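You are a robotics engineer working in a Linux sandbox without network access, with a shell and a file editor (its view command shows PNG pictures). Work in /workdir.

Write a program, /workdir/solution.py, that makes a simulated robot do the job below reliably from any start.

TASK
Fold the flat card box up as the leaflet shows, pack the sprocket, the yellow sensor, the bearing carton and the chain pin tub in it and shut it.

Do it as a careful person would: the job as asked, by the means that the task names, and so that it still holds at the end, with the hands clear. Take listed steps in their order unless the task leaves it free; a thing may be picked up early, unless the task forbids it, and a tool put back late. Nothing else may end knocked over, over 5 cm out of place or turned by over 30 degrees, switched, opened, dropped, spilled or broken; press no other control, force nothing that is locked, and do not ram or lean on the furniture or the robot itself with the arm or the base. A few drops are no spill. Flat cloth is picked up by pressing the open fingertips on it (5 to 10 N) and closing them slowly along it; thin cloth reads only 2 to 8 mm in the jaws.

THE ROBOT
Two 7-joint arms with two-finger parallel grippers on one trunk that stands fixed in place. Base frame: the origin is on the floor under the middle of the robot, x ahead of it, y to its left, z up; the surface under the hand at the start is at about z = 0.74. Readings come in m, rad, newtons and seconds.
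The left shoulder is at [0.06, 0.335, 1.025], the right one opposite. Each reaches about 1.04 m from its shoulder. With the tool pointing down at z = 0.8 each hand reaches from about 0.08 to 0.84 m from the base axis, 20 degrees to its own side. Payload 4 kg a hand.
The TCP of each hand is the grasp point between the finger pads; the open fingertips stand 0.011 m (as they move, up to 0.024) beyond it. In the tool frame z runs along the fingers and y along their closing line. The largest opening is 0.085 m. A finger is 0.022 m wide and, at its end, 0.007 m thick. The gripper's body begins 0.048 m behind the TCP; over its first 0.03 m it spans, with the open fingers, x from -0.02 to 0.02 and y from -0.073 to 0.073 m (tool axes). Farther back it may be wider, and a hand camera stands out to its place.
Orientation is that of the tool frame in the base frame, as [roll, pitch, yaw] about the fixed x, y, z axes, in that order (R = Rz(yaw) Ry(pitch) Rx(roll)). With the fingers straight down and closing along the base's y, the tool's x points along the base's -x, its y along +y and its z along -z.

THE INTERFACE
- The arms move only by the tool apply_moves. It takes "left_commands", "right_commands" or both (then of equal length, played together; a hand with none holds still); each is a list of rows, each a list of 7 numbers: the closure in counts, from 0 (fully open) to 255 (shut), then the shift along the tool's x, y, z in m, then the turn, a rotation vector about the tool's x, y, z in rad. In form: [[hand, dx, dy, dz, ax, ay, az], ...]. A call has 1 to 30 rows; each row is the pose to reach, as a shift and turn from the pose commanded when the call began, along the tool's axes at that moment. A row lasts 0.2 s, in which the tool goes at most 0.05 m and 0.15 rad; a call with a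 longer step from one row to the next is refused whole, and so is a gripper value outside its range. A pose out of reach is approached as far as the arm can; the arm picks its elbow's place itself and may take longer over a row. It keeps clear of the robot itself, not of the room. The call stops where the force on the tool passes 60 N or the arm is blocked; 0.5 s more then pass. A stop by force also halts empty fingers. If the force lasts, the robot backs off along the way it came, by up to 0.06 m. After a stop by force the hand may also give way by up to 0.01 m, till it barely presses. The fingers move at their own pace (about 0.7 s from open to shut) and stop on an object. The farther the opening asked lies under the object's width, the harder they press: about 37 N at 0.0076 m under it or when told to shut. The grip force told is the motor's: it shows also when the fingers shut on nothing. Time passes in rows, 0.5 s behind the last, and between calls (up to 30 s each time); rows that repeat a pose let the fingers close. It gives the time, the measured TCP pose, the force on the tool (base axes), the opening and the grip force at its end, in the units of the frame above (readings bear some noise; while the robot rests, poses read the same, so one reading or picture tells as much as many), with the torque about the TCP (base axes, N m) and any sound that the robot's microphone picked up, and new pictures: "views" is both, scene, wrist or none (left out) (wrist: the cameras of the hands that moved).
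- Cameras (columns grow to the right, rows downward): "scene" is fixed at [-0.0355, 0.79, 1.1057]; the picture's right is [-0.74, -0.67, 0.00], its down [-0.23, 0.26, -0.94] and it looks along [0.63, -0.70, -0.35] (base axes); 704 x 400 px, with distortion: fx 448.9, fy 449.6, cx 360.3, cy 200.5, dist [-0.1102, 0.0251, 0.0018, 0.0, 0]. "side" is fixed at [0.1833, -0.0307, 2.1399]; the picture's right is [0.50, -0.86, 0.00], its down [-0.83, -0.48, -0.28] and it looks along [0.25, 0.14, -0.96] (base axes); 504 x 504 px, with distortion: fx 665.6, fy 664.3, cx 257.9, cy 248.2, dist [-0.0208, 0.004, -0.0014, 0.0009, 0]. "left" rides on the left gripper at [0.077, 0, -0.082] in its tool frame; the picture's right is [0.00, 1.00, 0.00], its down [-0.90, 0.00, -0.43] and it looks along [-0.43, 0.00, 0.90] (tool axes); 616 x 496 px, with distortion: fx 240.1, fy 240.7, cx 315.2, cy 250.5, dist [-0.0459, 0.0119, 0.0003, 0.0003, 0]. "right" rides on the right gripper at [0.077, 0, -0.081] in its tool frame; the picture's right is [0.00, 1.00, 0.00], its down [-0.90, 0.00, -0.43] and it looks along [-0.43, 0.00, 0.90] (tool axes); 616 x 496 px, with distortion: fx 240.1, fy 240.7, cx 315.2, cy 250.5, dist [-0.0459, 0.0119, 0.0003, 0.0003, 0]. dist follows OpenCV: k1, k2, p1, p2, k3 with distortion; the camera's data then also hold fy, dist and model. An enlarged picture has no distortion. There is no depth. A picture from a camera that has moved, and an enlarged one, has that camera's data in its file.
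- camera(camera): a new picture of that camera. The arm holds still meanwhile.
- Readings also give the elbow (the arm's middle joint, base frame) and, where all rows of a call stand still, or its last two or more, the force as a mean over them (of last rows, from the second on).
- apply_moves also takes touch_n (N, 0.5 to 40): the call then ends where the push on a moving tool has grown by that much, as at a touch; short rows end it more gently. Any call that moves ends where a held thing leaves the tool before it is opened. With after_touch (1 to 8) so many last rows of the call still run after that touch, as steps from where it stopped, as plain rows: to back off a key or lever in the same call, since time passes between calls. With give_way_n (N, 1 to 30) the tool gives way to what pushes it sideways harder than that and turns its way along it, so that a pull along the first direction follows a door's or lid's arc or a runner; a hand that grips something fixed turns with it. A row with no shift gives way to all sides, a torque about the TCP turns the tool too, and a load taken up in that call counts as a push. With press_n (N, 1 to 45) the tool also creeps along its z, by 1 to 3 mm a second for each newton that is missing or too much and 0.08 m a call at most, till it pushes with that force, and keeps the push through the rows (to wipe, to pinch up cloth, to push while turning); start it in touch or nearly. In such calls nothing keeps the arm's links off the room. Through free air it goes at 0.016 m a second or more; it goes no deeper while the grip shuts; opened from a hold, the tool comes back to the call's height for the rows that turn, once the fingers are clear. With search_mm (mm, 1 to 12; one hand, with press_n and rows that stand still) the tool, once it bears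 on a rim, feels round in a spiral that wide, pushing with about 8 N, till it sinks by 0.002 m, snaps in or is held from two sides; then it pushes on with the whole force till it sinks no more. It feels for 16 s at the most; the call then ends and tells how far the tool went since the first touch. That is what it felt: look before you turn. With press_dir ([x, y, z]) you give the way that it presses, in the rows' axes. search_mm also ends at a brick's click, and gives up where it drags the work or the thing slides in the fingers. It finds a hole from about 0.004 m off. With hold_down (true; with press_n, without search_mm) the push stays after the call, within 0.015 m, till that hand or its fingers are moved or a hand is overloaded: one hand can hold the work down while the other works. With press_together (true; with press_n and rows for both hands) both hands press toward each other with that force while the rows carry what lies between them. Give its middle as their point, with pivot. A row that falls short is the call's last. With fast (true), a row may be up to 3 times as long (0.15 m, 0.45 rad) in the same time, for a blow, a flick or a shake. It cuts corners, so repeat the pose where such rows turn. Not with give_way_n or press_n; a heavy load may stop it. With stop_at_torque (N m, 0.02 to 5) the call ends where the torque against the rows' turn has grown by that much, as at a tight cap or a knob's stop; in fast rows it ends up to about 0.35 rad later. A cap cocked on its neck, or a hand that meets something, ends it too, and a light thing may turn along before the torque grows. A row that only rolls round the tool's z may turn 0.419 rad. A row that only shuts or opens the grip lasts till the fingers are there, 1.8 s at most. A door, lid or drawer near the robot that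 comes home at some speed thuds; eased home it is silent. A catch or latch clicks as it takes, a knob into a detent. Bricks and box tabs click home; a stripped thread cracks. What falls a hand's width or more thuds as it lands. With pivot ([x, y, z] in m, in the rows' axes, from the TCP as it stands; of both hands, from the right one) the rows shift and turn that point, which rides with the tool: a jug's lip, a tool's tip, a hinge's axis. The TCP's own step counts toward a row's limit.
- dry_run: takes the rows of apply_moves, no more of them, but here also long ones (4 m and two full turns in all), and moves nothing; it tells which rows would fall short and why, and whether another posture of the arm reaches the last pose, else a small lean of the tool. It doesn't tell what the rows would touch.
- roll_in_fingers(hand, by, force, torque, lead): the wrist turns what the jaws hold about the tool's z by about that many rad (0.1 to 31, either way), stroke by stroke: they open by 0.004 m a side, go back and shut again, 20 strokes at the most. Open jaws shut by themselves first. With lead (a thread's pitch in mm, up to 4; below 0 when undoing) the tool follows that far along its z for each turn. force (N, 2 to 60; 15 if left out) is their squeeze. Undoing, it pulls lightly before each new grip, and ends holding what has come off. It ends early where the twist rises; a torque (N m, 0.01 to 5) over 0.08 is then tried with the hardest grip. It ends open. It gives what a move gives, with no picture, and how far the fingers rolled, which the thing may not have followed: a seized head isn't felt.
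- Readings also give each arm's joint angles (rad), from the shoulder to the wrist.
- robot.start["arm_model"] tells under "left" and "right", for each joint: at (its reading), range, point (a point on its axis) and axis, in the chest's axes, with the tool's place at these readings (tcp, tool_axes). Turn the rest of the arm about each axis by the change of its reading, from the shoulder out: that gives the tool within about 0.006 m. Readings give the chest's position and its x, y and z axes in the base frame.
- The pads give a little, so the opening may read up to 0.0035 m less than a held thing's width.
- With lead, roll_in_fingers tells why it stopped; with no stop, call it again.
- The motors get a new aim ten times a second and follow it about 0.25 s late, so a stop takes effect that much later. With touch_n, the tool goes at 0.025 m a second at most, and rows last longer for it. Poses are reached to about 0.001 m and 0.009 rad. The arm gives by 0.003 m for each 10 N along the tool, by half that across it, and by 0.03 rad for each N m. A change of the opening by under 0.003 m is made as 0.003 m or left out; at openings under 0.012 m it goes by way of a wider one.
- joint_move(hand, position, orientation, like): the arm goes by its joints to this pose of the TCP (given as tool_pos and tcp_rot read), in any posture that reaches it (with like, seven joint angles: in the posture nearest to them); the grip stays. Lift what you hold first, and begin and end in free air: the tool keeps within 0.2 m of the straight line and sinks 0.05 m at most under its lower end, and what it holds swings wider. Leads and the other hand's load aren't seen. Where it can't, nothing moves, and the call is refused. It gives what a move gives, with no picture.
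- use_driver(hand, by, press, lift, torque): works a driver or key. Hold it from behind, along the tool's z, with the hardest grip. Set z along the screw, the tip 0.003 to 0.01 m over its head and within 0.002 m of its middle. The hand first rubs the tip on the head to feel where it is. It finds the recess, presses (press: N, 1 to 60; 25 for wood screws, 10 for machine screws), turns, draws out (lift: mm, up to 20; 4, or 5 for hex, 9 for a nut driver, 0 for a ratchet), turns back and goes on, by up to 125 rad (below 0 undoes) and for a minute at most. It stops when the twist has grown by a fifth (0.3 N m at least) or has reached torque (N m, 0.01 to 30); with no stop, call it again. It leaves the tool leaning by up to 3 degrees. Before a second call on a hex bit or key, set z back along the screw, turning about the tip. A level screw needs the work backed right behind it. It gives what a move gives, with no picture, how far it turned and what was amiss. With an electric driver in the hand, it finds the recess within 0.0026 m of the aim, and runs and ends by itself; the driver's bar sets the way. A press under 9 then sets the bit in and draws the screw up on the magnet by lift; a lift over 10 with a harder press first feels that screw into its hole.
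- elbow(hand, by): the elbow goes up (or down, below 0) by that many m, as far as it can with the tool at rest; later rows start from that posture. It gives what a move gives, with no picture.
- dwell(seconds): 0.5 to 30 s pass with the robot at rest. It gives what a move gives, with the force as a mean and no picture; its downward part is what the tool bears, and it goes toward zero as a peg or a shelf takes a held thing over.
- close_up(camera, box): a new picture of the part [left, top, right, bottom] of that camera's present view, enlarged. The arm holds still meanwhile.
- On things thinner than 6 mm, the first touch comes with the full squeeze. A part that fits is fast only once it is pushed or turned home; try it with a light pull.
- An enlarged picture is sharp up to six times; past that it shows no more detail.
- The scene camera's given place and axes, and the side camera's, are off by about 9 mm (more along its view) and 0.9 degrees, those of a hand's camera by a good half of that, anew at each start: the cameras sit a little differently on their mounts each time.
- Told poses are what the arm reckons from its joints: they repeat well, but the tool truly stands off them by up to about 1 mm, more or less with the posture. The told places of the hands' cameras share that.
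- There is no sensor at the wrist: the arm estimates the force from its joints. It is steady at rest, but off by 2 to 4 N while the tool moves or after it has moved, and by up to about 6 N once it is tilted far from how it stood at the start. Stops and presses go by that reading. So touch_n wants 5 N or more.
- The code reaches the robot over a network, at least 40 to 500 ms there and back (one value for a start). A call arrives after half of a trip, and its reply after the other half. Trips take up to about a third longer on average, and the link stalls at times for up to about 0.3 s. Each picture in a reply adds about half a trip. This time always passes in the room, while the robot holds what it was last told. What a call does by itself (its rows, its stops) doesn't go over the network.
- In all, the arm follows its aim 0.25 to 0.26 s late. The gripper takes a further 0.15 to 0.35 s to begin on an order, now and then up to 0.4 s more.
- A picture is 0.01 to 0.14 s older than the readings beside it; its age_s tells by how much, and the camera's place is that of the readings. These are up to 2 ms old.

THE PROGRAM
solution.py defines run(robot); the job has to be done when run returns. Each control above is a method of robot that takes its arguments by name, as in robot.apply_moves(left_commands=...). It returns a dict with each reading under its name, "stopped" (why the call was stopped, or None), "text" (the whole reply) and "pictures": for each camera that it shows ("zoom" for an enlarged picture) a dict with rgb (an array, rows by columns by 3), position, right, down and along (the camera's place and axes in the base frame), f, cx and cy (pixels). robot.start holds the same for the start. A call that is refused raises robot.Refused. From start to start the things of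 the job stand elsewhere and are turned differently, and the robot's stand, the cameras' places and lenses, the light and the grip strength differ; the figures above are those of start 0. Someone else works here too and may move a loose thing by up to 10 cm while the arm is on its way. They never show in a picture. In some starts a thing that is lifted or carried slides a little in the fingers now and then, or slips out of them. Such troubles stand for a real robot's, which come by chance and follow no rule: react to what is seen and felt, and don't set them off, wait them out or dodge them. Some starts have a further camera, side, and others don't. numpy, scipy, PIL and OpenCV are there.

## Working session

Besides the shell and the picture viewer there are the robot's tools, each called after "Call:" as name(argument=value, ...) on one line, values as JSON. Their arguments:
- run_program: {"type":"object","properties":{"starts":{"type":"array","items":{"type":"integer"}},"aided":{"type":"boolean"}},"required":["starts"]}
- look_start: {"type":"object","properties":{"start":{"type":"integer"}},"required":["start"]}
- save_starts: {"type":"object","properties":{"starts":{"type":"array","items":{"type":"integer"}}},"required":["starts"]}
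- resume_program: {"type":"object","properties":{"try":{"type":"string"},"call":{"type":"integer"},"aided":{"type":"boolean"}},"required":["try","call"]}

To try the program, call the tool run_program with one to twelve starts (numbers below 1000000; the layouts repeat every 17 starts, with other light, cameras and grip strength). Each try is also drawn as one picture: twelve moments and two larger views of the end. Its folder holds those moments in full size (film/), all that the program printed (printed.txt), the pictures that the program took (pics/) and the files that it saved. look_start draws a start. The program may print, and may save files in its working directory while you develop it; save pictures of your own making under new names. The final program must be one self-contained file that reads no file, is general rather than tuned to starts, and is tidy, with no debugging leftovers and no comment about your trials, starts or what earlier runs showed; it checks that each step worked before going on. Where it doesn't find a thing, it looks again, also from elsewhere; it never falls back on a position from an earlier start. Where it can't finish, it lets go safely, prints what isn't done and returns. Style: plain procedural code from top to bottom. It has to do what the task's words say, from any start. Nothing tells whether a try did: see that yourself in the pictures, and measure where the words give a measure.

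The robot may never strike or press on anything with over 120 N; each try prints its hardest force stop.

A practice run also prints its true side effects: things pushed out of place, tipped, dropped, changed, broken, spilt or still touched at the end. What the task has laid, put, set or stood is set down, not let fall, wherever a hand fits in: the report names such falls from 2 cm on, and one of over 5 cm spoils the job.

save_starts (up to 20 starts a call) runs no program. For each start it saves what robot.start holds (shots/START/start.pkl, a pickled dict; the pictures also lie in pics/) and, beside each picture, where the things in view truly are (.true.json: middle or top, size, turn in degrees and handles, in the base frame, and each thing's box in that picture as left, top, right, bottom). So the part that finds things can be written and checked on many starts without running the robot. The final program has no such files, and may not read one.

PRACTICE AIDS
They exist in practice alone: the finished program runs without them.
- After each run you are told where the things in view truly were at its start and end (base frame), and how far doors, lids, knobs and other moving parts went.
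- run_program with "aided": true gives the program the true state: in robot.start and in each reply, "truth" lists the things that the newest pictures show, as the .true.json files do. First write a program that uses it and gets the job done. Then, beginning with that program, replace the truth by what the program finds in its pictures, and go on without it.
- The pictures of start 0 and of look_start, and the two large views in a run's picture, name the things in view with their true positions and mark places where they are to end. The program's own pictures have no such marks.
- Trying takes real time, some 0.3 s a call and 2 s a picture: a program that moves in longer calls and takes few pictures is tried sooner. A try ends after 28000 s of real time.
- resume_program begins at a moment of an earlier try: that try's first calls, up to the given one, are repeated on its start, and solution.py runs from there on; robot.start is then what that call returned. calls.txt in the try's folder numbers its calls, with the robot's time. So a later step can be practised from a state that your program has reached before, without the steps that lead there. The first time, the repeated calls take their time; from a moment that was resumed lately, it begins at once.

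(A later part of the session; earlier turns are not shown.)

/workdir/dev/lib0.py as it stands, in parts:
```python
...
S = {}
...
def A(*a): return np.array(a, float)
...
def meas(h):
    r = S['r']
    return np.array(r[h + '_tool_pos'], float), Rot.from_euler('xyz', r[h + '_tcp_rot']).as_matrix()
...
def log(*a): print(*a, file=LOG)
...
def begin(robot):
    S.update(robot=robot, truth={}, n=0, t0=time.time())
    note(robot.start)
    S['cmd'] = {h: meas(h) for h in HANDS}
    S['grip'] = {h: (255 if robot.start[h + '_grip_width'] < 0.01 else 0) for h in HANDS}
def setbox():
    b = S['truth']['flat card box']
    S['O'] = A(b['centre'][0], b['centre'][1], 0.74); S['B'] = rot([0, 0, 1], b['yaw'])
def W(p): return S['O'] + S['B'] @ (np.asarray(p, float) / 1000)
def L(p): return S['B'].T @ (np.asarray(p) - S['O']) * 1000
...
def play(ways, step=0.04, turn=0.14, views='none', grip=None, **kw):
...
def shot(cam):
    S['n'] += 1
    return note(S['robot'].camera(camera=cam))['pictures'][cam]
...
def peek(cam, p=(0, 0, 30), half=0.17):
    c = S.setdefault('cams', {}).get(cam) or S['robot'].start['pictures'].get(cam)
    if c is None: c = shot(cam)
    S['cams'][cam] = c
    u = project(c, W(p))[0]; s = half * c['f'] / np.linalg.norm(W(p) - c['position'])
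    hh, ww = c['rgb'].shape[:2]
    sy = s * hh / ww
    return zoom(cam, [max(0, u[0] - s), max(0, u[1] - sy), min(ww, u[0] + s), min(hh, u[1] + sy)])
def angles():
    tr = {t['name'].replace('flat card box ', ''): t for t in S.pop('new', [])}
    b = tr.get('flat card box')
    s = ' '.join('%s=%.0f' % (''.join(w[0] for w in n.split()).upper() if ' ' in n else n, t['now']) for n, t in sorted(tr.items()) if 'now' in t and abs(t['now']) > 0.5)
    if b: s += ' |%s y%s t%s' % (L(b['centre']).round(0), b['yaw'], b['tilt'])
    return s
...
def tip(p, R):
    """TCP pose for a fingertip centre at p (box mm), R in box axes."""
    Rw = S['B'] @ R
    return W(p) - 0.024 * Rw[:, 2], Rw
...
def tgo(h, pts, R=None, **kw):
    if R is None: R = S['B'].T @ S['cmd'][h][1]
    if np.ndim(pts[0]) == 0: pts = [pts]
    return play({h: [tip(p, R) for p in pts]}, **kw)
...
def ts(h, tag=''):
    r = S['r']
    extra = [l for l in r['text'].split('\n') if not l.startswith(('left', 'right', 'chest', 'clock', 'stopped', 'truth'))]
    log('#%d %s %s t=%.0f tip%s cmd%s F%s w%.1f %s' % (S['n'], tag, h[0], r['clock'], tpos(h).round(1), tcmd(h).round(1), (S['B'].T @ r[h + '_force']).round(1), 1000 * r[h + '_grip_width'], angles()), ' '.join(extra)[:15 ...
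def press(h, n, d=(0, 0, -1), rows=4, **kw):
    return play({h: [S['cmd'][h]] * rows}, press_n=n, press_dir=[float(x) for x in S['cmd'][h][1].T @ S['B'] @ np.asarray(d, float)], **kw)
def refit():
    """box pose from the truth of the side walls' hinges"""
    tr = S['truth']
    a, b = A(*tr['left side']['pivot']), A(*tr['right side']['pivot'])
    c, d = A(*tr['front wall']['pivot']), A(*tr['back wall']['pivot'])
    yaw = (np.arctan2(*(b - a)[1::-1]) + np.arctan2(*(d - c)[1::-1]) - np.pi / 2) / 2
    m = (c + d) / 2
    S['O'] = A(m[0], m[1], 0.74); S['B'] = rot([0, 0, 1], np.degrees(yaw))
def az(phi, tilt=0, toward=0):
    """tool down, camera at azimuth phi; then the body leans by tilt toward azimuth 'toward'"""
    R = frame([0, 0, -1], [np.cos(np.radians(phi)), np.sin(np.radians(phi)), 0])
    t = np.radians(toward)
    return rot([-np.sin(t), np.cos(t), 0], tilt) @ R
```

Call:
run_program(starts=[13], aided=true)

```text
start 13: the program ran to its end; ended at 33 s after 21 calls; force stops 0; side effects: spares box is still touched; picture: runs/008_start13/film.png
truly, at the start (base frame, m): flat card box middle [0.461, 0.235, 0.741], turned -4.0 degrees; sprocket middle [0.399, -0.169, 0.752], turned -112.0 degrees; flat card box inside top [0.461, 0.237, 0.743], turned -4.0 degrees; yellow sensor middle [0.651, -0.044, 0.75], turned -26.0 degrees; bearing carton middle [0.624, -0.244, 0.75], turned 24.0 degrees; chain pin tub middle [0.623, -0.128, 0.753], turned -158.0 degrees; flat card box right side middle [0.576, 0.228, 0.741], turned to 0.0 degrees (shut 90.0, open 0.0); flat card box back wall middle [0.468, 0.351, 0.741], turned to -0.0 degrees (shut 90.0, open 0.0); flat card box front wall middle [0.453, 0.12, 0.741], turned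 to -0.0 degrees (shut 90.0, open 0.0); flat card box right back ear middle [0.583, 0.343, 0.741], turned to 0.0 degrees (shut 90.0, open 0.0); flat card box left side middle [0.345, 0.243, 0.741], turned to 0.0 degrees (shut 90.0, open 0.0); flat card box wall top middle [0.451, 0.092, 0.741], turned to -0.0 degrees (shut 90.0, open 0.0); flat card box right front ear middle [0.568, 0.111, 0.741], turned to -0.0 degrees (shut 90.0, open 0.0); flat card box left back ear middle [0.353, 0.358, 0.741], turned to 0.0 degrees (shut 90.0, open 0.0); flat card box inner wall middle [0.45, 0.066, 0.741], turned to 0.0 degrees (shut 90.0, open 0.0); flat card box left front ear middle [0.338, 0.125, 0.741], turned to -0.0 degrees (shut 90.0, open 0.0)
truly, at the end (base frame, m): flat card box middle [0.477, 0.24, 0.741], turned -5.0 degrees; sprocket middle [0.399, -0.169, 0.752], turned -112.0 degrees; flat card box inside top [0.478, 0.241, 0.743], turned -5.0 degrees; yellow sensor middle [0.651, -0.044, 0.75], turned -26.0 degrees; bearing carton middle [0.624, -0.244, 0.75], turned 24.0 degrees; chain pin tub middle [0.623, -0.128, 0.753], turned -158.0 degrees; flat card box left side middle [0.362, 0.249, 0.741], turned to 0.0 degrees (shut 90.0, open 0.0); flat card box right side middle [0.593, 0.23, 0.742], turned to 0.6 degrees (shut 90.0, open 0.0); flat card box front wall middle [0.468, 0.124, 0.742], turned to 0.3 degrees (shut 90.0, open 0.0); flat card box left back ear middle [0.372, 0.364, 0.742], turned to 0.1 degrees (shut 90.0, open 0.0); flat card box back wall middle [0.487, 0.355, 0.742], turned to 0.1 degrees (shut 90.0, open 0.0); flat card box wall top middle [0.465, 0.097, 0.742], turned to -0.0 degrees (shut 90.0, open 0.0); flat card box left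 front ear middle [0.352, 0.132, 0.742], turned to -0.0 degrees (shut 90.0, open 0.0); flat card box right front ear middle [0.583, 0.113, 0.742], turned to 0.2 degrees (shut 90.0, open 0.0); flat card box right back ear middle [0.602, 0.345, 0.742], turned to 0.5 degrees (shut 90.0, open 0.0); flat card box inner wall middle [0.463, 0.07, 0.742], turned to -0.0 degrees (shut 90.0, open 0.0)
truly, parts that move: flat card box right side turns from 90 (shut) to 0 (open) degrees: 0 at the start, 0 to 0.6 on the way, 0.6 at the end; flat card box back wall turns from 90 (shut) to 0 (open) degrees: -0 at the start, -0 to 0.1 on the way, 0.1 at the end; flat card box front wall turns from 90 (shut) to 0 (open) degrees: -0 at the start, -0 to 0.3 on the way, 0.3 at the end; flat card box right back ear turns from 90 (shut) to 0 (open) degrees: 0 at the start, 0 to 0.5 on the way, 0.5 at the end; flat card box left side turns from 90 (shut) to 0 (open) degrees: 0 at the start, 0 to 9.3 on the way, 0 at the end; flat card box wall top turns from 90 (shut) to 0 (open) degrees: -0 at the start, -0 to -0 on the way, -0 at the end; flat card box right front ear turns from 90 (shut) to 0 (open) degrees: -0 at the start, -0 to 0.2 on the way, 0.2 at the end; flat card box left back ear turns from 90 (shut) to 0 (open) degrees: 0 at the start, 0 to 0.1 on the way, 0.1 at the end
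```

```bash
cd /workdir; ./lg
```

```text
runs/008_start13 12:57:51
#3 r t=10 tip[21 11.6 5.3] cmd[21 11.6 5.3] F[-4.5 -7.9 26.3] w0.0 |[-0 2 1] y-4.0 t0 
#5 l t=13 tip[-155.6 15.8 0 ] cmd[-156 15 0] F[1.8 2.9 -0.4] w0.0 
#6 l t=15 tip[-147 16.9 0.2] cmd[-140.5 15 0 ] F[-7.7 1.4 1.8] w0.0 
#6 r t=15 tip[24 11.9 5.3] cmd[20.7 9.9 5.3] F[-0.9 -5 27.1] w0.0 
#7 lifted l t=17 tip[-131.3 15.4 11.5] cmd[-131.4 15 12 ] F[2.3 1.3 -1.6] w0.0 |[4 3 1] y-4.0 t0 
#9 out l t=18 tip[-164.6 15.1 14.9] cmd[-165 15 14] F[3.1 1.4 -1.1] w0.0 |[4 3 1] y-4.0 t0 
#11 l t=20 tip[-155.6 14.8 0.5] cmd[-156 15 0] F[3.4 2.3 -1.1] w0.0 
#12 l t=22 tip[-149.6 16.3 0.1] cmd[-140.5 15 0 ] F[-9.5 0.3 2.9] w0.0 
#12 r t=22 tip[21.6 10.4 5.2] cmd[15.8 7.7 5.3] F[1.2 -2.7 28.2] w0.0 
#13 lifted l t=23 tip[-140.9 17.9 10.2] cmd[-131.4 15 12 ] F[-9.5 2.4 -1.3] w0.0 LS=9 |[8 1 1] y-4.0 t0 
#15 out l t=24 tip[-164.3 16 13.9] cmd[-165 15 14] F[3.3 0.7 -0.9] w0.0 |[8 1 1] y-4.0 t0 
#17 l t=29 tip[-155.5 15.7 -0.1] cmd[-156 15 0] F[3 1.1 -2.1] w0.0 
#18 l t=30 tip[-144.4 15.5 -0.1] cmd[-136 15 0] F[-9.6 -1.2 1 ] w0.0 
#18 r t=30 tip[18.1 9.6 5.5] cmd[7.3 6.2 5.3] F[4.9 -0.9 28.8] w0.0 
#19 lifted l t=32 tip[-127.1 15.8 11.8] cmd[-126.9 15 12 ] F[0.9 2.9 -0.9] w0.0 RS=1 |[2 1 1] y-5.0 t0 
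#21 out l t=33 tip[-164.6 15.4 13.8] cmd[-165 15 14] F[2.6 1.6 -0.5] w0.0 RS=1 |[2 1 1] y-5.0 t0 
000_left 000_right 000_scene 000_side 004_scene 008_scene 009_zoom 010_scene 014_scene 015_zoom 016_scene 021_scene 022_zoom 023_scene 
```

View /workdir/runs/008_start13/pics/015_zoom.png

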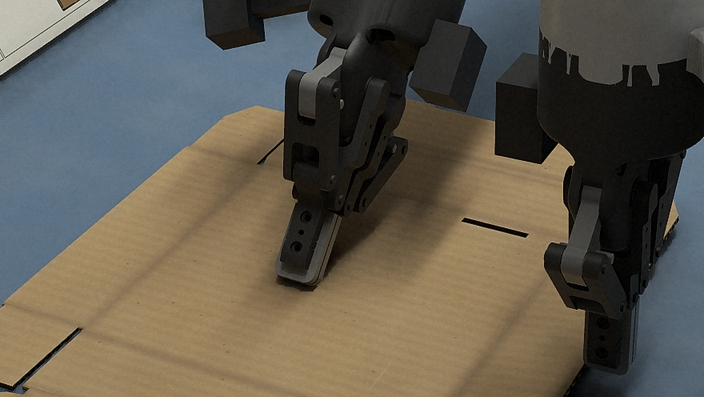

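```bash
cd /workdir; cat > dev/e2.py <<'E'
def padpose(p, R, w=85.0):
    """pose with the tip edge of the pad on the -y... side at p; y points toward the other finger if s=+1"""
    Rw = S['B'] @ R
    s = np.sign(R[0, 1])
    return W(p) + s * Rw[:, 1] * w / 2000 - 0.011 * Rw[:, 2], Rw
def run(robot):
    begin(robot); setbox()
    S['grip'] = {'left':0,'right':255}
    tgo('left', [-156, 30, 150], az(180))
    play({'right':[tip([50, -150, 200], az(90)), tip([50, 0, 150], az(0, 45, -70)), tip([50, 0, 10], az(0, 45, -70))]})
    press('right', 30, hold_down=True, views='scene'); ts('right')
    refit()
    for tilt, pre, stp in ((5, 7, 0.008), (5, 10, 0.008), (10, 10, 0.012)):
        R = az(270, tilt, 180)
        z0 = 6.5 * np.sin(np.radians(tilt))
        play({'left': [padpose([-150, 15, 40], R)]})
        play({'left': [padpose([-146, 15, z0], R)]}, step=0.01); ts('left')
        play({'left': [padpose([-139.5 + pre, 15, z0], R)]}, step=0.004); ts('left'); ts('right')
        pts = [[-139.5 + pre * max(0, 1 - b / 120) + 48 * (1 - np.cos(np.radians(b))), 15, z0 + 48 * np.sin(np.radians(b)) - b / 8] for b in (10, 20, 30, 40)]
        play({'left': [padpose(p, R) for p in pts]}, step=stp, views='scene'); ts('left', 'lifted')
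        peek('scene')
        play({'left': [padpose([-150, 15, 25], R)]}, views='scene'); ts('left', 'out')
        refit()
        if S['truth']['left side']['now'] > 5: break
    else: return
    S['grip']['left'] = 255
    tgo('left', [-165, 15, 60], az(270))
    tgo('left', [-165, 15, 60], az(180))
    tgo('left', [-165, 15, 1], az(180))
    for u in (-120, -112, -104, -96, -88, -80, -72):
        tgo('left', [[-140, 15, 1], [-125, 15, 15], [u, 15, 25]], step=0.008, views='scene'); ts('left', 'in %d' % u)
        tgo('left', [-155, 15, 1], step=0.02, views='scene'); ts('left', 'out')
    robot.dwell(seconds=20); S['n'] += 1
    shot('scene'); ts('left'); ts('right')
E
./mk lib0 e2
```

```text
ok
```

Call:
run_program(starts=[13], aided=true)

```text
start 13: the program ran to its end; ended at 31 s after 21 calls; force stops 0; side effects: spares box is still touched; picture: runs/009_start13/film.png
truly, at the start (base frame, m): flat card box middle [0.461, 0.235, 0.741], turned -4.0 degrees; sprocket middle [0.399, -0.169, 0.752], turned -112.0 degrees; flat card box inside top [0.461, 0.237, 0.743], turned -4.0 degrees; yellow sensor middle [0.651, -0.044, 0.75], turned -26.0 degrees; bearing carton middle [0.624, -0.244, 0.75], turned 24.0 degrees; chain pin tub middle [0.623, -0.128, 0.753], turned -158.0 degrees; flat card box right side middle [0.576, 0.228, 0.741], turned to 0.0 degrees (shut 90.0, open 0.0); flat card box back wall middle [0.468, 0.351, 0.741], turned to -0.0 degrees (shut 90.0, open 0.0); flat card box front wall middle [0.453, 0.12, 0.741], turned to -0.0 degrees (shut 90.0, open 0.0); flat card box right back ear middle [0.583, 0.343, 0.741], turned to 0.0 degrees (shut 90.0, open 0.0); flat card box left side middle [0.345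, 0.243, 0.741], turned to 0.0 degrees (shut 90.0, open 0.0); flat card box wall top middle [0.451, 0.092, 0.741], turned to -0.0 degrees (shut 90.0, open 0.0); flat card box right front ear middle [0.568, 0.111, 0.741], turned to -0.0 degrees (shut 90.0, open 0.0); flat card box left back ear middle [0.353, 0.358, 0.741], turned to 0.0 degrees (shut 90.0, open 0.0); flat card box inner wall middle [0.45, 0.066, 0.741], turned to 0.0 degrees (shut 90.0, open 0.0); flat card box left front ear middle [0.338, 0.125, 0.741], turned to -0.0 degrees (shut 90.0, open 0.0)
truly, at the end (base frame, m): flat card box middle [0.466, 0.239, 0.741], turned -4.0 degrees; sprocket middle [0.399, -0.169, 0.752], turned -112.0 degrees; flat card box inside top [0.466, 0.24, 0.743], turned -4.0 degrees; yellow sensor middle [0.651, -0.044, 0.75], turned -26.0 degrees; bearing carton middle [0.624, -0.244, 0.75], turned 24.0 degrees; chain pin tub middle [0.623, -0.128, 0.753], turned -158.0 degrees; flat card box left side middle [0.351, 0.246, 0.742], turned to 0.0 degrees (shut 90.0, open 0.0); flat card box right side middle [0.581, 0.231, 0.741], turned to 0.1 degrees (shut 90.0, open 0.0); flat card box left back ear middle [0.359, 0.361, 0.742], turned to 0.1 degrees (shut 90.0, open 0.0); flat card box front wall middle [0.458, 0.123, 0.742], turned to 0.0 degrees (shut 90.0, open 0.0); flat card box right front ear middle [0.573, 0.114, 0.742], turned to 0.0 degrees (shut 90.0, open 0.0); flat card box left front ear middle [0.343, 0.129, 0.742], turned to 0.0 degrees (shut 90.0, open 0.0); flat card box wall top middle [0.456, 0.096, 0.742], turned to -0.0 degrees (shut 90.0, open 0.0); flat card box back wall middle [0.474, 0.354, 0.741], turned to 0.1 degrees (shut 90.0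, open 0.0); flat card box right back ear middle [0.589, 0.346, 0.742], turned to 0.1 degrees (shut 90.0, open 0.0); flat card box inner wall middle [0.454, 0.069, 0.742], turned to -0.0 degrees (shut 90.0, open 0.0)
truly, parts that move: flat card box right side turns from 90 (shut) to 0 (open) degrees: 0 at the start, 0 to 0.1 on the way, 0.1 at the end; flat card box back wall turns from 90 (shut) to 0 (open) degrees: -0 at the start, -0 to 0.1 on the way, 0.1 at the end; flat card box front wall turns from 90 (shut) to 0 (open) degrees: -0 at the start, -0 to -0 on the way, 0 at the end; flat card box right back ear turns from 90 (shut) to 0 (open) degrees: 0 at the start, 0 to 0.1 on the way, 0.1 at the end; flat card box left side turns from 90 (shut) to 0 (open) degrees: 0 at the start, 0 to 0 on the way, 0 at the end; flat card box wall top turns from 90 (shut) to 0 (open) degrees: -0 at the start, -0 to -0 on the way, -0 at the end; flat card box right front ear turns from 90 (shut) to 0 (open) degrees: -0 at the start, -0 to -0 on the way, 0 at the end; flat card box left back ear turns from 90 (shut) to 0 (open) degrees: 0 at the start, 0 to 0.1 on the way, 0.1 at the end
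```

```bash
cd /workdir; ./lg
```

```text
runs/009_start13 12:59:41
#3 r t=10 tip[50.8 2 7.4] cmd[50.8 2 7.4] F[-5.1 -8.2 26 ] w0.0 |[-0 1 1] y-4.0 t0 
#5 l t=14 tip[-103.4 15.1 -8.4] cmd[-102.5 15 -8.7] F[1.5 -0.4 -0.1] w85.1 
#6 l t=15 tip[-91.5 15.1 -6.7] cmd[-89 15 -8.7] F[-2.1 0.6 4.8] w85.5 
#6 r t=15 tip[50.9 0.6 7.3] cmd[50.4 0 7.4] F[-5.1 -8.5 29.7] w0.0 
#7 lifted l t=17 tip[-80.4 15.5 17.9] cmd[-80.1 15 17.2] F[2.5 2.6 -1.1] w85.1 |[0 1 1] y-3.0 t0 
#9 out l t=19 tip[-106.5 15.4 15.6] cmd[-106.5 15 15.8] F[2.9 1.5 -1.4] w85.1 |[0 1 1] y-3.0 t0 
#11 l t=21 tip[-102.4 15.2 -8.9] cmd[-102.5 15 -8.7] F[2.1 1.6 -1.3] w85.1 
#12 l t=22 tip[-92.8 16.8 -9.5] cmd[-86 15 -8.7] F[-5.7 2.6 1.3] w85.5 
#12 r t=22 tip[53.7 1.9 7.2] cmd[50.4 0 7.4] F[-2.4 -4.5 27.9] w0.0 
#13 lifted l t=24 tip[-78.2 15.3 17.4] cmd[-78.1 15 17.2] F[2 0.3 -1.3] w85.1 |[3 2 1] y-4.0 t0 
#15 out l t=25 tip[-106.1 15.1 15.4] cmd[-106.5 15 15.8] F[2.8 0.6 0.4] w85.1 |[3 2 1] y-4.0 t0 
#17 l t=27 tip[-101.5 15.4 -4.3] cmd[-101.9 15 -4.3] F[3.3 0.6 -1.4] w85.1 
#18 l t=29 tip[-93.5 16.7 -5.4] cmd[-85.4 15 -4.3] F[-8.5 1.2 1 ] w85.5 
#18 r t=29 tip[52 0.8 7.6] cmd[47.5 -1.5 7.4] F[-0.8 -3.8 28.6] w0.0 
#19 lifted l t=30 tip[-76.9 15.9 21.9] cmd[-77.5 15 21.6] F[1.3 0.2 -0.6] w85.1 |[1 1 1] y-4.0 t0 
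#21 out l t=31 tip[-105.9 15.5 19.5] cmd[-105.9 15 19.6] F[2.4 0.4 -0.8] w85.1 |[1 1 1] y-4.0 t0 
000_left 000_right 000_scene 000_side 004_scene 009_scene 010_zoom 011_scene 015_scene 016_zoom 017_scene 021_scene 022_zoom 023_scene 
```

```bash
cd /workdir; sed -i "s/'%s=%.0f' %/'%s=%.1f' %/; s/abs(t\['now'\]) > 0.5/abs(t['now']) > 0.9/" dev/lib0.py; cat > dev/e2.py <<'E'
def padpose(p, R, w=85.0):
    Rw = S['B'] @ R
    s = np.sign(R[0, 1])
    return W(p) + s * Rw[:, 1] * w / 2000 - 0.011 * Rw[:, 2], Rw
def run(robot):
    begin(robot); setbox()
    S['grip'] = {'left':255,'right':255}
    tgo('left', [-156, 30, 150], az(180))
    play({'right':[tip([20, -150, 200], az(90)), tip([20, 0, 150], az(0, 45, -80)), tip([20, 0, 10], az(0, 45, -80))]})
    press('right', 35, hold_down=True, views='scene'); ts('right')
    refit()
    for name, R, off, g in (('x', az(180), 11, 255), ('y', az(270), 6, 255), ('pad', az(270, 3, 180), 0, 0)):
        S['grip']['left'] = g
        f = (lambda p: padpose(p, R)) if g == 0 else (lambda p: tip(A(*p) - [off, 0, 0], R))
        play({'left': [f([-150, 15, 30])]})
        play({'left': [f([-146, 15, 4])]})
        play({'left': [f([-146, 15, -4])]}, step=0.002); ts('left', name + ' table')
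        play({'left': [f([-142, 15, -1])]}, step=0.004); ts('left')
        play({'left': [f([-139.5 + 10, 15, -1])]}, step=0.004); ts('left'); ts('right')
        for z in (3, 3, 7, 7, 11, 15, 19):
            play({'left': [f([-139.5 + 10 + 48 - np.sqrt(48 ** 2 - z * z), 15, z])]}, step=0.004, views='scene'); ts('left', 'z%d' % z)
            if z > 5 and S['truth']['left side']['now'] < 1: break
        play({'left': [f([-150, 15, 25])]}, views='scene'); ts('left', 'out')
        refit()
E
./mk lib0 e2
```

```text
ok
```

Call:
run_program(starts=[13], aided=true)

```text
start 13: the program ran to its end; ended at 52 s after 41 calls; force stops 0; side effects: spares box is still touched; picture: runs/010_start13/film.png
truly, at the start (base frame, m): flat card box middle [0.461, 0.235, 0.741], turned -4.0 degrees; sprocket middle [0.399, -0.169, 0.752], turned -112.0 degrees; flat card box inside top [0.461, 0.237, 0.743], turned -4.0 degrees; yellow sensor middle [0.651, -0.044, 0.75], turned -26.0 degrees; bearing carton middle [0.624, -0.244, 0.75], turned 24.0 degrees; chain pin tub middle [0.623, -0.128, 0.753], turned -158.0 degrees; flat card box right side middle [0.576, 0.228, 0.741], turned to 0.0 degrees (shut 90.0, open 0.0); flat card box back wall middle [0.468, 0.351, 0.741], turned to -0.0 degrees (shut 90.0, open 0.0); flat card box front wall middle [0.453, 0.12, 0.741], turned to -0.0 degrees (shut 90.0, open 0.0); flat card box right back ear middle [0.583, 0.343, 0.741], turned to 0.0 degrees (shut 90.0, open 0.0); flat card box left side middle [0.345, 0.243, 0.741], turned to 0.0 degrees (shut 90.0, open 0.0); flat card box wall top middle [0.451, 0.092, 0.741], turned to -0.0 degrees (shut 90.0, open 0.0); flat card box right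 front ear middle [0.568, 0.111, 0.741], turned to -0.0 degrees (shut 90.0, open 0.0); flat card box left back ear middle [0.353, 0.358, 0.741], turned to 0.0 degrees (shut 90.0, open 0.0); flat card box inner wall middle [0.45, 0.066, 0.741], turned to 0.0 degrees (shut 90.0, open 0.0); flat card box left front ear middle [0.338, 0.125, 0.741], turned to -0.0 degrees (shut 90.0, open 0.0)
truly, at the end (base frame, m): flat card box middle [0.468, 0.24, 0.741], turned -4.0 degrees; sprocket middle [0.399, -0.169, 0.752], turned -112.0 degrees; flat card box inside top [0.469, 0.242, 0.743], turned -4.0 degrees; yellow sensor middle [0.651, -0.044, 0.75], turned -26.0 degrees; bearing carton middle [0.624, -0.244, 0.75], turned 24.0 degrees; chain pin tub middle [0.623, -0.128, 0.753], turned -158.0 degrees; flat card box left side middle [0.353, 0.249, 0.743], turned to 4.0 degrees (shut 90.0, open 0.0); flat card box right side middle [0.584, 0.231, 0.742], turned to 0.1 degrees (shut 90.0, open 0.0); flat card box front wall middle [0.46, 0.125, 0.742], turned to 0.0 degrees (shut 90.0, open 0.0); flat card box left back ear middle [0.362, 0.364, 0.743], turned to 0.2 degrees (shut 90.0, open 0.0); flat card box wall top middle [0.457, 0.097, 0.742], turned to -0.0 degrees (shut 90.0, open 0.0); flat card box left front ear middle [0.344, 0.132, 0.743], turned to 0.1 degrees (shut 90.0, open 0.0); flat card box back wall middle [0.477, 0.356, 0.741], turned to 0.1 degrees (shut 90.0, open 0.0); flat card box right front ear middle [0.575, 0.114, 0.742], turned to 0.1 degrees (shut 90.0, open 0.0); flat card box inner wall middle [0.455, 0.07, 0.742], turned to -0.0 degrees (shut 90.0, open 0.0); flat card box right back ear middle [0.592, 0.346, 0.742], turned to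 0.1 degrees (shut 90.0, open 0.0)
truly, parts that move: flat card box right side turns from 90 (shut) to 0 (open) degrees: 0 at the start, 0 to 0.1 on the way, 0.1 at the end; flat card box back wall turns from 90 (shut) to 0 (open) degrees: -0 at the start, -0 to 0.1 on the way, 0.1 at the end; flat card box front wall turns from 90 (shut) to 0 (open) degrees: -0 at the start, -0 to -0 on the way, 0 at the end; flat card box right back ear turns from 90 (shut) to 0 (open) degrees: 0 at the start, 0 to 0.1 on the way, 0.1 at the end; flat card box left side turns from 90 (shut) to 0 (open) degrees: 0 at the start, 0 to 21.2 on the way, 4 at the end; flat card box wall top turns from 90 (shut) to 0 (open) degrees: -0 at the start, -0 to -0 on the way, -0 at the end; flat card box right front ear turns from 90 (shut) to 0 (open) degrees: -0 at the start, -0 to 0.1 on the way, 0.1 at the end; flat card box left back ear turns from 90 (shut) to 0 (open) degrees: 0 at the start, 0 to 0.2 on the way, 0.2 at the end
```

```bash
cd /workdir; ./lg
```

```text
runs/010_start13 13:03:17
#3 r t=10 tip[21.3 2 6.6] cmd[21.3 2 6.6] F[-3.8 -8.8 28.6] w0.0 |[1 2 1] y-4.0 t0 
#6 x table l t=14 tip[-156.3 15.7 -0.1] cmd[-157 15 -4] F[3.6 1.6 12 ] w0.0 
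#7 l t=15 tip[-153.6 15.9 -0.1] cmd[-153 15 -1] F[0.6 0.1 2.4] w0.0 
#8 l t=17 tip[-148.4 17.2 0.1] cmd[-140.5 15 -1 ] F[-8.1 1.6 6 ] w0.0 
#8 r t=17 tip[23.2 1.8 6.8] cmd[20.9 0.3 6.6] F[-3 -7.5 33.2] w0.0 
#9 z3 l t=18 tip[-147.1 17.8 1.3] cmd[-140.4 15 3 ] F[-5.9 1.3 -2.3] w0.0 LS=1.3 |[3 3 1] y-4.0 t0 
#10 z3 l t=18 tip[-147 18 1.3] cmd[-140.4 15 3 ] F[-5.6 1.2 -2.2] w0.0 LS=1.3 |[3 3 1] y-4.0 t0 
#11 z7 l t=19 tip[-146.6 17.7 4.6] cmd[-140 15 7] F[-5.2 1.3 -3.6] w0.0 LS=5.5 |[3 3 1] y-4.0 t0 
#12 z7 l t=20 tip[-146.6 17.8 4.6] cmd[-140 15 7] F[-4.7 1.6 -3.8] w0.0 LS=5.5 |[3 3 1] y-4.0 t0 
#13 z11 l t=21 tip[-145.9 17.6 8.5] cmd[-139.2 15 11 ] F[-5.5 1.1 -4.6] w0.0 LS=10.0 |[3 3 1] y-4.0 t0 
#14 z15 l t=22 tip[-137.9 14.9 14.6] cmd[-138.1 15 15 ] F[3 -0.7 -1.3] w0.0 |[4 3 1] y-4.0 t0 
#15 out l t=23 tip[-161.1 16.2 25.3] cmd[-161 15 25] F[3.4 1.9 -1.2] w0.0 |[4 3 1] y-4.0 t0 
#18 y table l t=28 tip[-152.1 15.9 -0.2] cmd[-152 15 -4] F[0.2 1.5 9.8] w0.0 
#19 l t=29 tip[-147.5 15.1 0 ] cmd[-148 15 -1] F[2 1.3 1.8] w0.0 
#20 l t=31 tip[-145 16 0] cmd[-135.5 15 -1 ] F[-8.6 -0.7 3.8] w0.0 
#20 r t=31 tip[20.7 0.7 6.9] cmd[16.5 -1.9 6.6] F[-1.6 -5 33.8] w0.0 
#21 z3 l t=32 tip[-143.9 16.9 1.2] cmd[-135.4 15 3 ] F[-7.1 -0.3 -1.9] w0.0 LS=1.3 |[1 1 1] y-4.0 t0 
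#22 z3 l t=32 tip[-143.7 17.1 1.3] cmd[-135.4 15 3 ] F[-7 -0.1 -1.9] w0.0 LS=1.4 |[1 2 1] y-4.0 t0 
#23 z7 l t=34 tip[-143.4 17.1 4.9] cmd[-135 15 7] F[-7 0.5 -2.1] w0.0 LS=5.7 |[1 2 1] y-4.0 t0 
#24 z7 l t=34 tip[-143.3 17.2 4.9] cmd[-135 15 7] F[-6.8 0.7 -2 ] w0.0 LS=5.7 |[1 2 1] y-4.0 t0 
#25 z11 l t=36 tip[-142.5 17.3 8.9] cmd[-134.2 15 11 ] F[-6.7 0.8 -2.5] w0.0 LS=10.2 |[1 2 1] y-4.0 t0 
#26 z15 l t=36 tip[-141.6 17.4 12.2] cmd[-133.1 15 15 ] F[-7.1 1.3 -3.4] w0.0 LS=14.1 |[1 2 1] y-4.0 t0 
#27 z19 l t=38 tip[-131.5 15.9 18.8] cmd[-131.6 15 19 ] F[1.5 1 -1.5] w0.0 |[1 2 1] y-4.0 t0 
#28 out l t=38 tip[-155.5 16.4 25.3] cmd[-156 15 25] F[1.1 2 -1.3] w0.0 |[1 2 1] y-4.0 t0 
#31 pad table l t=42 tip[-104.1 15.5 -11.7] cmd[-102.9 15 -14.8] F[1 -0.8 8.7] w85.5 
#32 l t=43 tip[-99.4 15.9 -11 ] cmd[-98.9 15 -11.8] F[0.6 0.3 3.4] w85.1 
#33 l t=44 tip[-96.3 15.6 -11.7] cmd[-86.4 15 -11.8] F[-11 0.5 5.7] w85.5 
#33 r t=44 tip[20.8 0.5 6.9] cmd[15.1 -2.9 6.6] F[0.3 -2.4 32.9] w0.0 
#34 z3 l t=45 tip[-95.3 16.5 -10.4] cmd[-86.3 15 -7.8] F[-10.5 1.4 -0.8] w85.5 LS=1.6 |[0 1 1] y-4.0 t0 
#35 z3 l t=46 tip[-95.2 16.5 -10.3] cmd[-86.3 15 -7.8] F[-10.4 1.5 -0.8] w85.5 LS=1.6 |[0 1 1] y-4.0 t0 
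#36 z7 l t=47 tip[-95 16.6 -6 ] cmd[-85.9 15 -3.8] F[-8.5 1 -0.9] w85.5 LS=6.4 |[0 1 1] y-4.0 t0 
#37 z7 l t=48 tip[-94.9 16.7 -5.9] cmd[-85.9 15 -3.8] F[-8.6 1.1 -0.8] w85.5 LS=6.5 |[0 1 1] y-4.0 t0 
#38 z11 l t=49 tip[-94.1 16.8 -2.4] cmd[-85.1 15 0.2] F[-9.8 2 -0.9] w85.5 LS=11.3 |[0 1 1] y-4.0 t0 
#39 z15 l t=50 tip[-93 16.6 1.9] cmd[-84 15 4.2] F[-7.7 2.9 -2.1] w85.5 LS=16.2 |[0 1 1] y-4.0 t0 
#40 z19 l t=51 tip[-91.4 16.5 6 ] cmd[-82.5 15 8.2] F[-9.3 3.3 -1.5] w85.5 LS=21.2 |[0 1 1] y-4.0 t0 
#41 out l t=52 tip[-106.9 15.7 14 ] cmd[-106.9 15 14.2] F[2.6 1.4 -0.3] w84.7 LS=4.0 |[0 1 1] y-4.0 t0 
000_left 000_right 000_scene 000_side 004_scene 011_scene 012_scene 013_scene 014_scene 015_scene 016_scene 017_scene 024_scene 025_scene 026_scene 027_scene 028_scene 029_scene 030_scene 031_scene 038_scene 039_scene 040_scene 041_scene 042_scene 043_scene 044_scene 045_scene 
```

```bash
cd /workdir; cat >> dev/lib0.py <<'E'
def reach(w):
    """how far the fingertips stand beyond the TCP (mm) at opening w (mm)"""
    return 24.0 - 13.0 * (0.25 * (w / 85) + 0.75 * (w / 85) ** 2.3)
def counts(w): return int(round(np.clip(255 * (1 - w / 85.0), 0, 255)))
E
cat > dev/e2.py <<'E'
def padpose(p, R, w=85.0):
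    Rw = S['B'] @ R
    s = np.sign(R[0, 1])
    return W(p) + s * Rw[:, 1] * w / 2000 - reach(w) / 1000 * Rw[:, 2], Rw
def run(robot):
    begin(robot); setbox()
    S['grip'] = {'left':255,'right':255}
    R = az(270, 3, 180)
    tgo('left', [-156, 30, 150], R)
    for g in (0, 30, 60, 90, 120, 150, 180, 200, 215, 230, 240, 255):
        play({'left': [S['cmd']['left']] * 4}, grip={'left': g}); log(g, S['r']['left_grip_width'])
    S['grip']['left'] = 0
    play({'right':[tip([20, -150, 200], az(90)), tip([60, 0, 150], az(0, 45, -60)), tip([60, 0, 10], az(0, 45, -60))]})
    press('right', 35, hold_down=True, views='scene'); ts('right')
    refit()
    f = lambda p: padpose(p, R)
    play({'left': [f([-146, 15, 30]), f([-146, 15, 4])]})
    play({'left': [f([-146, 15, -2]), f([-142, 15, -1]), f([-129.5, 15, -1])]}, step=0.004); ts('left')
    def arc(b): return [-91.5 - (48 - 10 * max(0, 1 - b / 60)) * np.cos(np.radians(b)), 15, min(48 * np.sin(np.radians(b)), 22) - 1]
    play({'left': [f(arc(b)) for b in (5, 10, 15, 20, 25, 30, 35)]}, step=0.005, views='scene'); ts('left')
    for u in (-120, -108, -96, -90, -84, -78, -72):
        play({'left': [f([u, 15, 22])]}, step=0.008, views='scene'); ts('left', 'in %d' % u)
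        if u == -96: peek('scene')
        play({'left': [f([min(u - 20, -115), 15, 22])]}, step=0.02, views='scene'); ts('left', 'out')
    robot.dwell(seconds=30); S['n'] += 1
    shot('scene'); ts('left')
    robot.dwell(seconds=30); S['n'] += 1
    shot('scene'); ts('left')
E
./mk lib0 e2
```

```text
ok
```

Call:
run_program(starts=[13], aided=true)

```text
start 13: the program ran to its end; ended at 118 s after 37 calls; force stops 0; side effects: spares box is still touched; picture: runs/011_start13/film.png
truly, at the start (base frame, m): flat card box middle [0.461, 0.235, 0.741], turned -4.0 degrees; sprocket middle [0.399, -0.169, 0.752], turned -112.0 degrees; flat card box inside top [0.461, 0.237, 0.743], turned -4.0 degrees; yellow sensor middle [0.651, -0.044, 0.75], turned -26.0 degrees; bearing carton middle [0.624, -0.244, 0.75], turned 24.0 degrees; chain pin tub middle [0.623, -0.128, 0.753], turned -158.0 degrees; flat card box right side middle [0.576, 0.228, 0.741], turned to 0.0 degrees (shut 90.0, open 0.0); flat card box back wall middle [0.468, 0.351, 0.741], turned to -0.0 degrees (shut 90.0, open 0.0); flat card box front wall middle [0.453, 0.12, 0.741], turned to -0.0 degrees (shut 90.0, open 0.0); flat card box right back ear middle [0.583, 0.343, 0.741], turned to 0.0 degrees (shut 90.0, open 0.0); flat card box left side middle [0.345, 0.243, 0.741], turned to 0.0 degrees (shut 90.0, open 0.0); flat card box wall top middle [0.451, 0.092, 0.741], turned to -0.0 degrees (shut 90.0, open 0.0); flat card box right front ear middle [0.568, 0.111, 0.741], turned to -0.0 degrees (shut 90.0, open 0.0); flat card box left back ear middle [0.353, 0.358, 0.741], turned to 0.0 degrees (shut 90.0, open 0.0); flat card box inner wall middle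 [0.45, 0.066, 0.741], turned to 0.0 degrees (shut 90.0, open 0.0); flat card box left front ear middle [0.338, 0.125, 0.741], turned to -0.0 degrees (shut 90.0, open 0.0)
truly, at the end (base frame, m): flat card box middle [0.465, 0.24, 0.741], turned -3.0 degrees; sprocket middle [0.399, -0.169, 0.752], turned -112.0 degrees; flat card box inside top [0.465, 0.242, 0.743], turned -3.0 degrees; yellow sensor middle [0.651, -0.044, 0.75], turned -26.0 degrees; bearing carton middle [0.624, -0.244, 0.75], turned 24.0 degrees; chain pin tub middle [0.623, -0.128, 0.753], turned -158.0 degrees; flat card box left side middle [0.35, 0.247, 0.742], turned to 0.0 degrees (shut 90.0, open 0.0); flat card box right side middle [0.581, 0.234, 0.742], turned to 0.1 degrees (shut 90.0, open 0.0); flat card box right front ear middle [0.574, 0.116, 0.742], turned to 0.0 degrees (shut 90.0, open 0.0); flat card box left back ear middle [0.356, 0.362, 0.742], turned to 0.0 degrees (shut 90.0, open 0.0); flat card box front wall middle [0.459, 0.124, 0.742], turned to 0.0 degrees (shut 90.0, open 0.0); flat card box back wall middle [0.472, 0.356, 0.741], turned to 0.1 degrees (shut 90.0, open 0.0); flat card box left front ear middle [0.343, 0.129, 0.742], turned to -0.0 degrees (shut 90.0, open 0.0); flat card box right back ear middle [0.587, 0.349, 0.742], turned to 0.1 degrees (shut 90.0, open 0.0); flat card box wall top middle [0.457, 0.097, 0.742], turned to -0.0 degrees (shut 90.0, open 0.0); flat card box inner wall middle [0.455, 0.07, 0.742], turned to -0.0 degrees (shut 90.0, open 0.0)
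truly, parts that move: flat card box right side turns from 90 (shut) to 0 (open) degrees: 0 at the start, 0 to 0.1 on the way, 0.1 at the end; flat card box back wall turns from 90 (shut) to 0 (open) degrees: -0 at the start, -0 to 0.1 on the way, 0.1 at the end; flat card box front wall turns from 90 (shut) to 0 (open) degrees: -0 at the start, -0 to -0 on the way, 0 at the end; flat card box right back ear turns from 90 (shut) to 0 (open) degrees: 0 at the start, 0 to 0.1 on the way, 0.1 at the end; flat card box left side turns from 90 (shut) to 0 (open) degrees: 0 at the start, 0 to 0 on the way, 0 at the end; flat card box wall top turns from 90 (shut) to 0 (open) degrees: -0 at the start, -0 to -0 on the way, -0 at the end; flat card box right front ear turns from 90 (shut) to 0 (open) degrees: -0 at the start, -0 to -0 on the way, 0 at the end; flat card box left back ear turns from 90 (shut) to 0 (open) degrees: 0 at the start, 0 to 0 on the way, 0 at the end
```

```bash
cd /workdir; ./lg
```

```text
runs/011_start13 13:06:02
0 0.0851
30 0.0751
60 0.0651
90 0.0551
120 0.0451
150 0.0352
180 0.0252
200 0.0185
215 0.0137
230 0.0089
240 0.0041
255 0.0
#15 r t=32 tip[61.2 2.2 7.5] cmd[61.2 2.2 7.5] F[-6.1 -7.3 26.2] w0.0 |[1 2 1] y-3.0 t0 
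#17 l t=36 tip[-93.5 16.5 -11.5] cmd[-86.4 15 -11.8] F[-5.1 2.4 1.9] w85.5 
#18 l t=38 tip[-85 15 10.7] cmd[-84.3 15 10.2] F[1.7 3 -0.9] w85.1 |[2 2 1] y-3.0 t0 
#19 in -120 l t=39 tip[-77.5 15.7 11.3] cmd[-76.9 15 11.2] F[1.8 3.2 -1 ] w85.1 |[2 2 1] y-3.0 t0 
#20 out l t=40 tip[-97.9 15.3 11.9] cmd[-96.9 15 11.2] F[1.6 0.7 -0.5] w85.1 |[2 2 1] y-3.0 t0 
#21 in -108 l t=42 tip[-65.8 15.1 11.1] cmd[-64.9 15 11.2] F[2.4 1.5 -0.9] w85.1 |[2 2 1] y-3.0 t0 
#22 out l t=43 tip[-85.4 15.4 10.6] cmd[-84.9 15 11.2] F[0.6 1.4 -1.7] w85.1 |[2 2 1] y-3.0 t0 
#23 in -96 l t=44 tip[-53.4 15.2 11 ] cmd[-52.9 15 11.2] F[1.2 0.7 -1 ] w85.1 |[2 2 1] y-3.0 t0 
#25 out l t=46 tip[-73.4 15.7 10.9] cmd[-72.9 15 11.2] F[1.9 0.1 -0.7] w85.1 |[2 2 1] y-3.0 t0 
#26 in -90 l t=47 tip[-47 15.2 10.5] cmd[-46.9 15 11.2] F[2.1 1 -1.5] w85.1 |[2 2 1] y-3.0 t0 
#27 out l t=48 tip[-72.6 15.4 10.6] cmd[-71.9 15 11.2] F[3.5 0.4 0.4] w85.1 |[2 2 1] y-3.0 t0 
#28 in -84 l t=49 tip[-41 15.3 10.5] cmd[-40.9 15 11.2] F[2.4 0.9 -0.3] w85.1 |[2 2 1] y-3.0 t0 
#29 out l t=50 tip[-72.6 15.7 11.3] cmd[-71.9 15 11.2] F[2 0.1 -0.2] w85.1 |[2 2 1] y-3.0 t0 
#30 in -78 l t=52 tip[-35.1 15.9 11.2] cmd[-34.9 15 11.2] F[1.1 2.2 -0.7] w85.1 |[2 2 1] y-3.0 t0 
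#31 out l t=53 tip[-72.4 16 11.4] cmd[-71.9 15 11.2] F[3.1 0.3 -1.2] w85.1 |[2 2 1] y-3.0 t0 
#32 in -72 l t=55 tip[-29.4 15.3 10.6] cmd[-28.9 15 11.2] F[2.2 0.3 -1.9] w85.1 |[2 2 1] y-3.0 t0 
#33 out l t=56 tip[-72.5 15.2 10.6] cmd[-71.9 15 11.2] F[1.2 1.2 -0.6] w85.1 |[3 2 1] y-3.0 t0 
#35 l t=56 tip[-72.5 15.2 10.6] cmd[-71.9 15 11.2] F[1.2 1.2 -0.6] w85.1 |[3 3 1] y-3.0 t0 
#37 l t=56 tip[-72.5 15.2 10.6] cmd[-71.9 15 11.2] F[1.2 1.2 -0.6] w85.1 |[3 3 1] y-3.0 t0 
000_left 000_right 000_scene 000_side 020_scene 023_scene 024_scene 025_scene 026_scene 027_scene 028_scene 029_zoom 030_scene 031_scene 032_scene 033_scene 034_scene 035_scene 036_scene 037_scene 038_scene 041_scene 044_scene 
```

```bash
cd /workdir; cat >> dev/lib0.py <<'E'
def padpose(p, R, inward, w=85.0):
    """TCP pose that puts the tip of the pad that faces 'inward' at p"""
    Rw = S['B'] @ R
    s = np.sign(R[:, 1] @ np.asarray(inward, float))
    return W(p) + s * Rw[:, 1] * w / 2000 - reach(w) / 1000 * Rw[:, 2], Rw
def padpos(h, inward, w=85.0, which=None):
    p, R = meas(h) if which is None else which
    s = np.sign((S['B'].T @ R)[:, 1] @ np.asarray(inward, float))
    return L(p - s * R[:, 1] * w / 2000 + reach(w) / 1000 * R[:, 2])
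def sync(h): S['cmd'][h] = meas(h)
def shift(h, d, **kw):
    p, R = S['cmd'][h]
    return play({h: [(p + S['B'] @ np.asarray(d, float) / 1000, R)]}, **kw)
def tooldir(h, d): return [float(x) for x in S['cmd'][h][1].T @ S['B'] @ np.asarray(d, float)]
E
cat > dev/e2.py <<'E'
def run(robot):
    begin(robot); setbox()
    S['grip'] = {'left':0,'right':255}
    R = az(270, 3, 180)
    tgo('left', [-156, 30, 150], R)
    play({'right':[tip([20, -150, 200], az(90)), tip([60, 0, 150], az(0, 45, -60)), tip([60, 0, 10], az(0, 45, -60))]})
    press('right', 40, hold_down=True, views='scene'); ts('right')
    refit()
    f = lambda p: padpose(p, R, [1, 0, 0])
    play({'left': [f([-146, 15, 30]), f([-146, 15, 4])]})
    play({'left': [f([-146, 15, -2]), f([-142, 15, -1]), f([-135, 15, -1])]}, step=0.004); ts('left')
    p, Rw = S['cmd']['left']
    way = [(p, Rw)] * 6 + [(p + S['B'] @ A(48 * (1 - np.cos(a)), 0, 48 * np.sin(a)) / 1000, Rw) for a in np.radians(np.arange(3, 40, 3))]
    play({'left': way}, press_n=15, press_dir=tooldir('left', [1, 0, 0]), views='scene'); ts('left'); ts('right')
    shift('left', [-25, 0, 0], views='scene'); ts('left'); sync('left')
    refit()
    if S['truth']['left side']['now'] < 8: return
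    play({'left': [f([-146, 15, 2]), f([-136, 15, 2]), f([-127, 15, 17]), f([-116, 15, 26])]}, step=0.006, views='scene'); ts('left')
    for u in (-116, -106, -96, -90, -84, -78, -72):
        play({'left': [f([u, 15, 26])]}, step=0.008, views='scene'); ts('left', 'in %d' % u)
        if u == -96: peek('scene')
        play({'left': [f([min(u - 20, -115), 15, 26])]}, step=0.02, views='scene'); ts('left', 'out')
    for i in range(2):
        robot.dwell(seconds=15); S['n'] += 1
        shot('scene'); ts('left')
E
./mk lib0 e2
```

```text
ok
```

Call:
run_program(starts=[4], aided=true)

```text
start 4: the program ran to its end; ended at 15 s after 7 calls; force stops 0; side effects: none; picture: runs/012_start4/film.png
truly, at the start (base frame, m): flat card box middle [0.468, 0.154, 0.741], turned -9.0 degrees; sprocket middle [0.304, -0.171, 0.752], turned 46.0 degrees; flat card box inside top [0.468, 0.156, 0.743], turned -9.0 degrees; yellow sensor middle [0.442, -0.372, 0.75], turned -66.0 degrees; bearing carton middle [0.439, -0.1, 0.75], turned -109.0 degrees; chain pin tub middle [0.403, -0.204, 0.753], turned 39.0 degrees; flat card box right side middle [0.583, 0.137, 0.741], turned to 0.0 degrees (shut 90.0, open 0.0); flat card box right front ear middle [0.565, 0.021, 0.741], turned to -0.0 degrees (shut 90.0, open 0.0); flat card box front wall middle [0.451, 0.04, 0.741], turned to -0.0 degrees (shut 90.0, open 0.0); leaflet middle [0.767, 0.11, 0.873], turned -92.0 degrees; flat card box wall top middle [0.447, 0.013, 0.741], turned to -0.0 degrees (shut 90.0, open 0.0); flat card box right back ear middle [0.599, 0.251, 0.741], turned to 0.0 degrees (shut 90.0, open 0.0); flat card box back wall middle [0.485, 0.269, 0.741], turned to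 -0.0 degrees (shut 90.0, open 0.0); flat card box inner wall middle [0.443, -0.014, 0.741], turned to 0.0 degrees (shut 90.0, open 0.0); flat card box left side middle [0.354, 0.172, 0.741], turned to 0.0 degrees (shut 90.0, open 0.0); flat card box left front ear middle [0.336, 0.055, 0.741], turned to -0.0 degrees (shut 90.0, open 0.0)
truly, at the end (base frame, m): flat card box middle [0.501, 0.154, 0.742], turned -6.0 degrees; sprocket middle [0.304, -0.171, 0.752], turned 46.0 degrees; flat card box inside top [0.501, 0.156, 0.743], turned -6.0 degrees; yellow sensor middle [0.442, -0.372, 0.75], turned -66.0 degrees; bearing carton middle [0.439, -0.1, 0.75], turned -109.0 degrees; chain pin tub middle [0.403, -0.204, 0.753], turned 39.0 degrees; flat card box left side middle [0.386, 0.167, 0.742], turned to -0.1 degrees (shut 90.0, open 0.0); flat card box left back ear middle [0.399, 0.281, 0.742], turned to 0.0 degrees (shut 90.0, open 0.0); flat card box back wall middle [0.514, 0.269, 0.742], turned to -0.0 degrees (shut 90.0, open 0.0); flat card box front wall middle [0.488, 0.039, 0.742], turned to 0.0 degrees (shut 90.0, open 0.0); flat card box left front ear middle [0.373, 0.05, 0.742], turned to 0.0 degrees (shut 90.0, open 0.0); flat card box wall top middle [0.485, 0.012, 0.742], turned to -0.0 degrees (shut 90.0, open 0.0); flat card box right side middle [0.616, 0.141, 0.742], turned to 0.0 degrees (shut 90.0, open 0.0); flat card box inner wall middle [0.482, -0.015, 0.742], turned to -0.0 degrees (shut 90.0, open 0.0); flat card box right back ear middle [0.628, 0.256, 0.742], turned to 0.0 degrees (shut 90.0, open 0.0); flat card box right front ear middle [0.603, 0.024, 0.742], turned to 0.0 degrees (shut 90.0, open 0.0)
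truly, parts that move: flat card box right side turns from 90 (shut) to 0 (open) degrees: 0 at the start, 0 to 0 on the way, 0 at the end; flat card box right front ear turns from 90 (shut) to 0 (open) degrees: -0 at the start, -0 to -0 on the way, 0 at the end; flat card box front wall turns from 90 (shut) to 0 (open) degrees: -0 at the start, -0 to -0 on the way, 0 at the end; flat card box wall top turns from 90 (shut) to 0 (open) degrees: -0 at the start, -0 to -0 on the way, -0 at the end; flat card box right back ear turns from 90 (shut) to 0 (open) degrees: 0 at the start, 0 to 0 on the way, 0 at the end; flat card box back wall turns from 90 (shut) to 0 (open) degrees: -0 at the start, -0 to -0 on the way, -0 at the end; flat card box inner wall turns from 90 (shut) to 0 (open) degrees: 0 at the start, 0 to 0 on the way, -0 at the end; flat card box left side turns from 90 (shut) to 0 (open) degrees: 0 at the start, -0.1 to 0 on the way, -0.1 at the end
```

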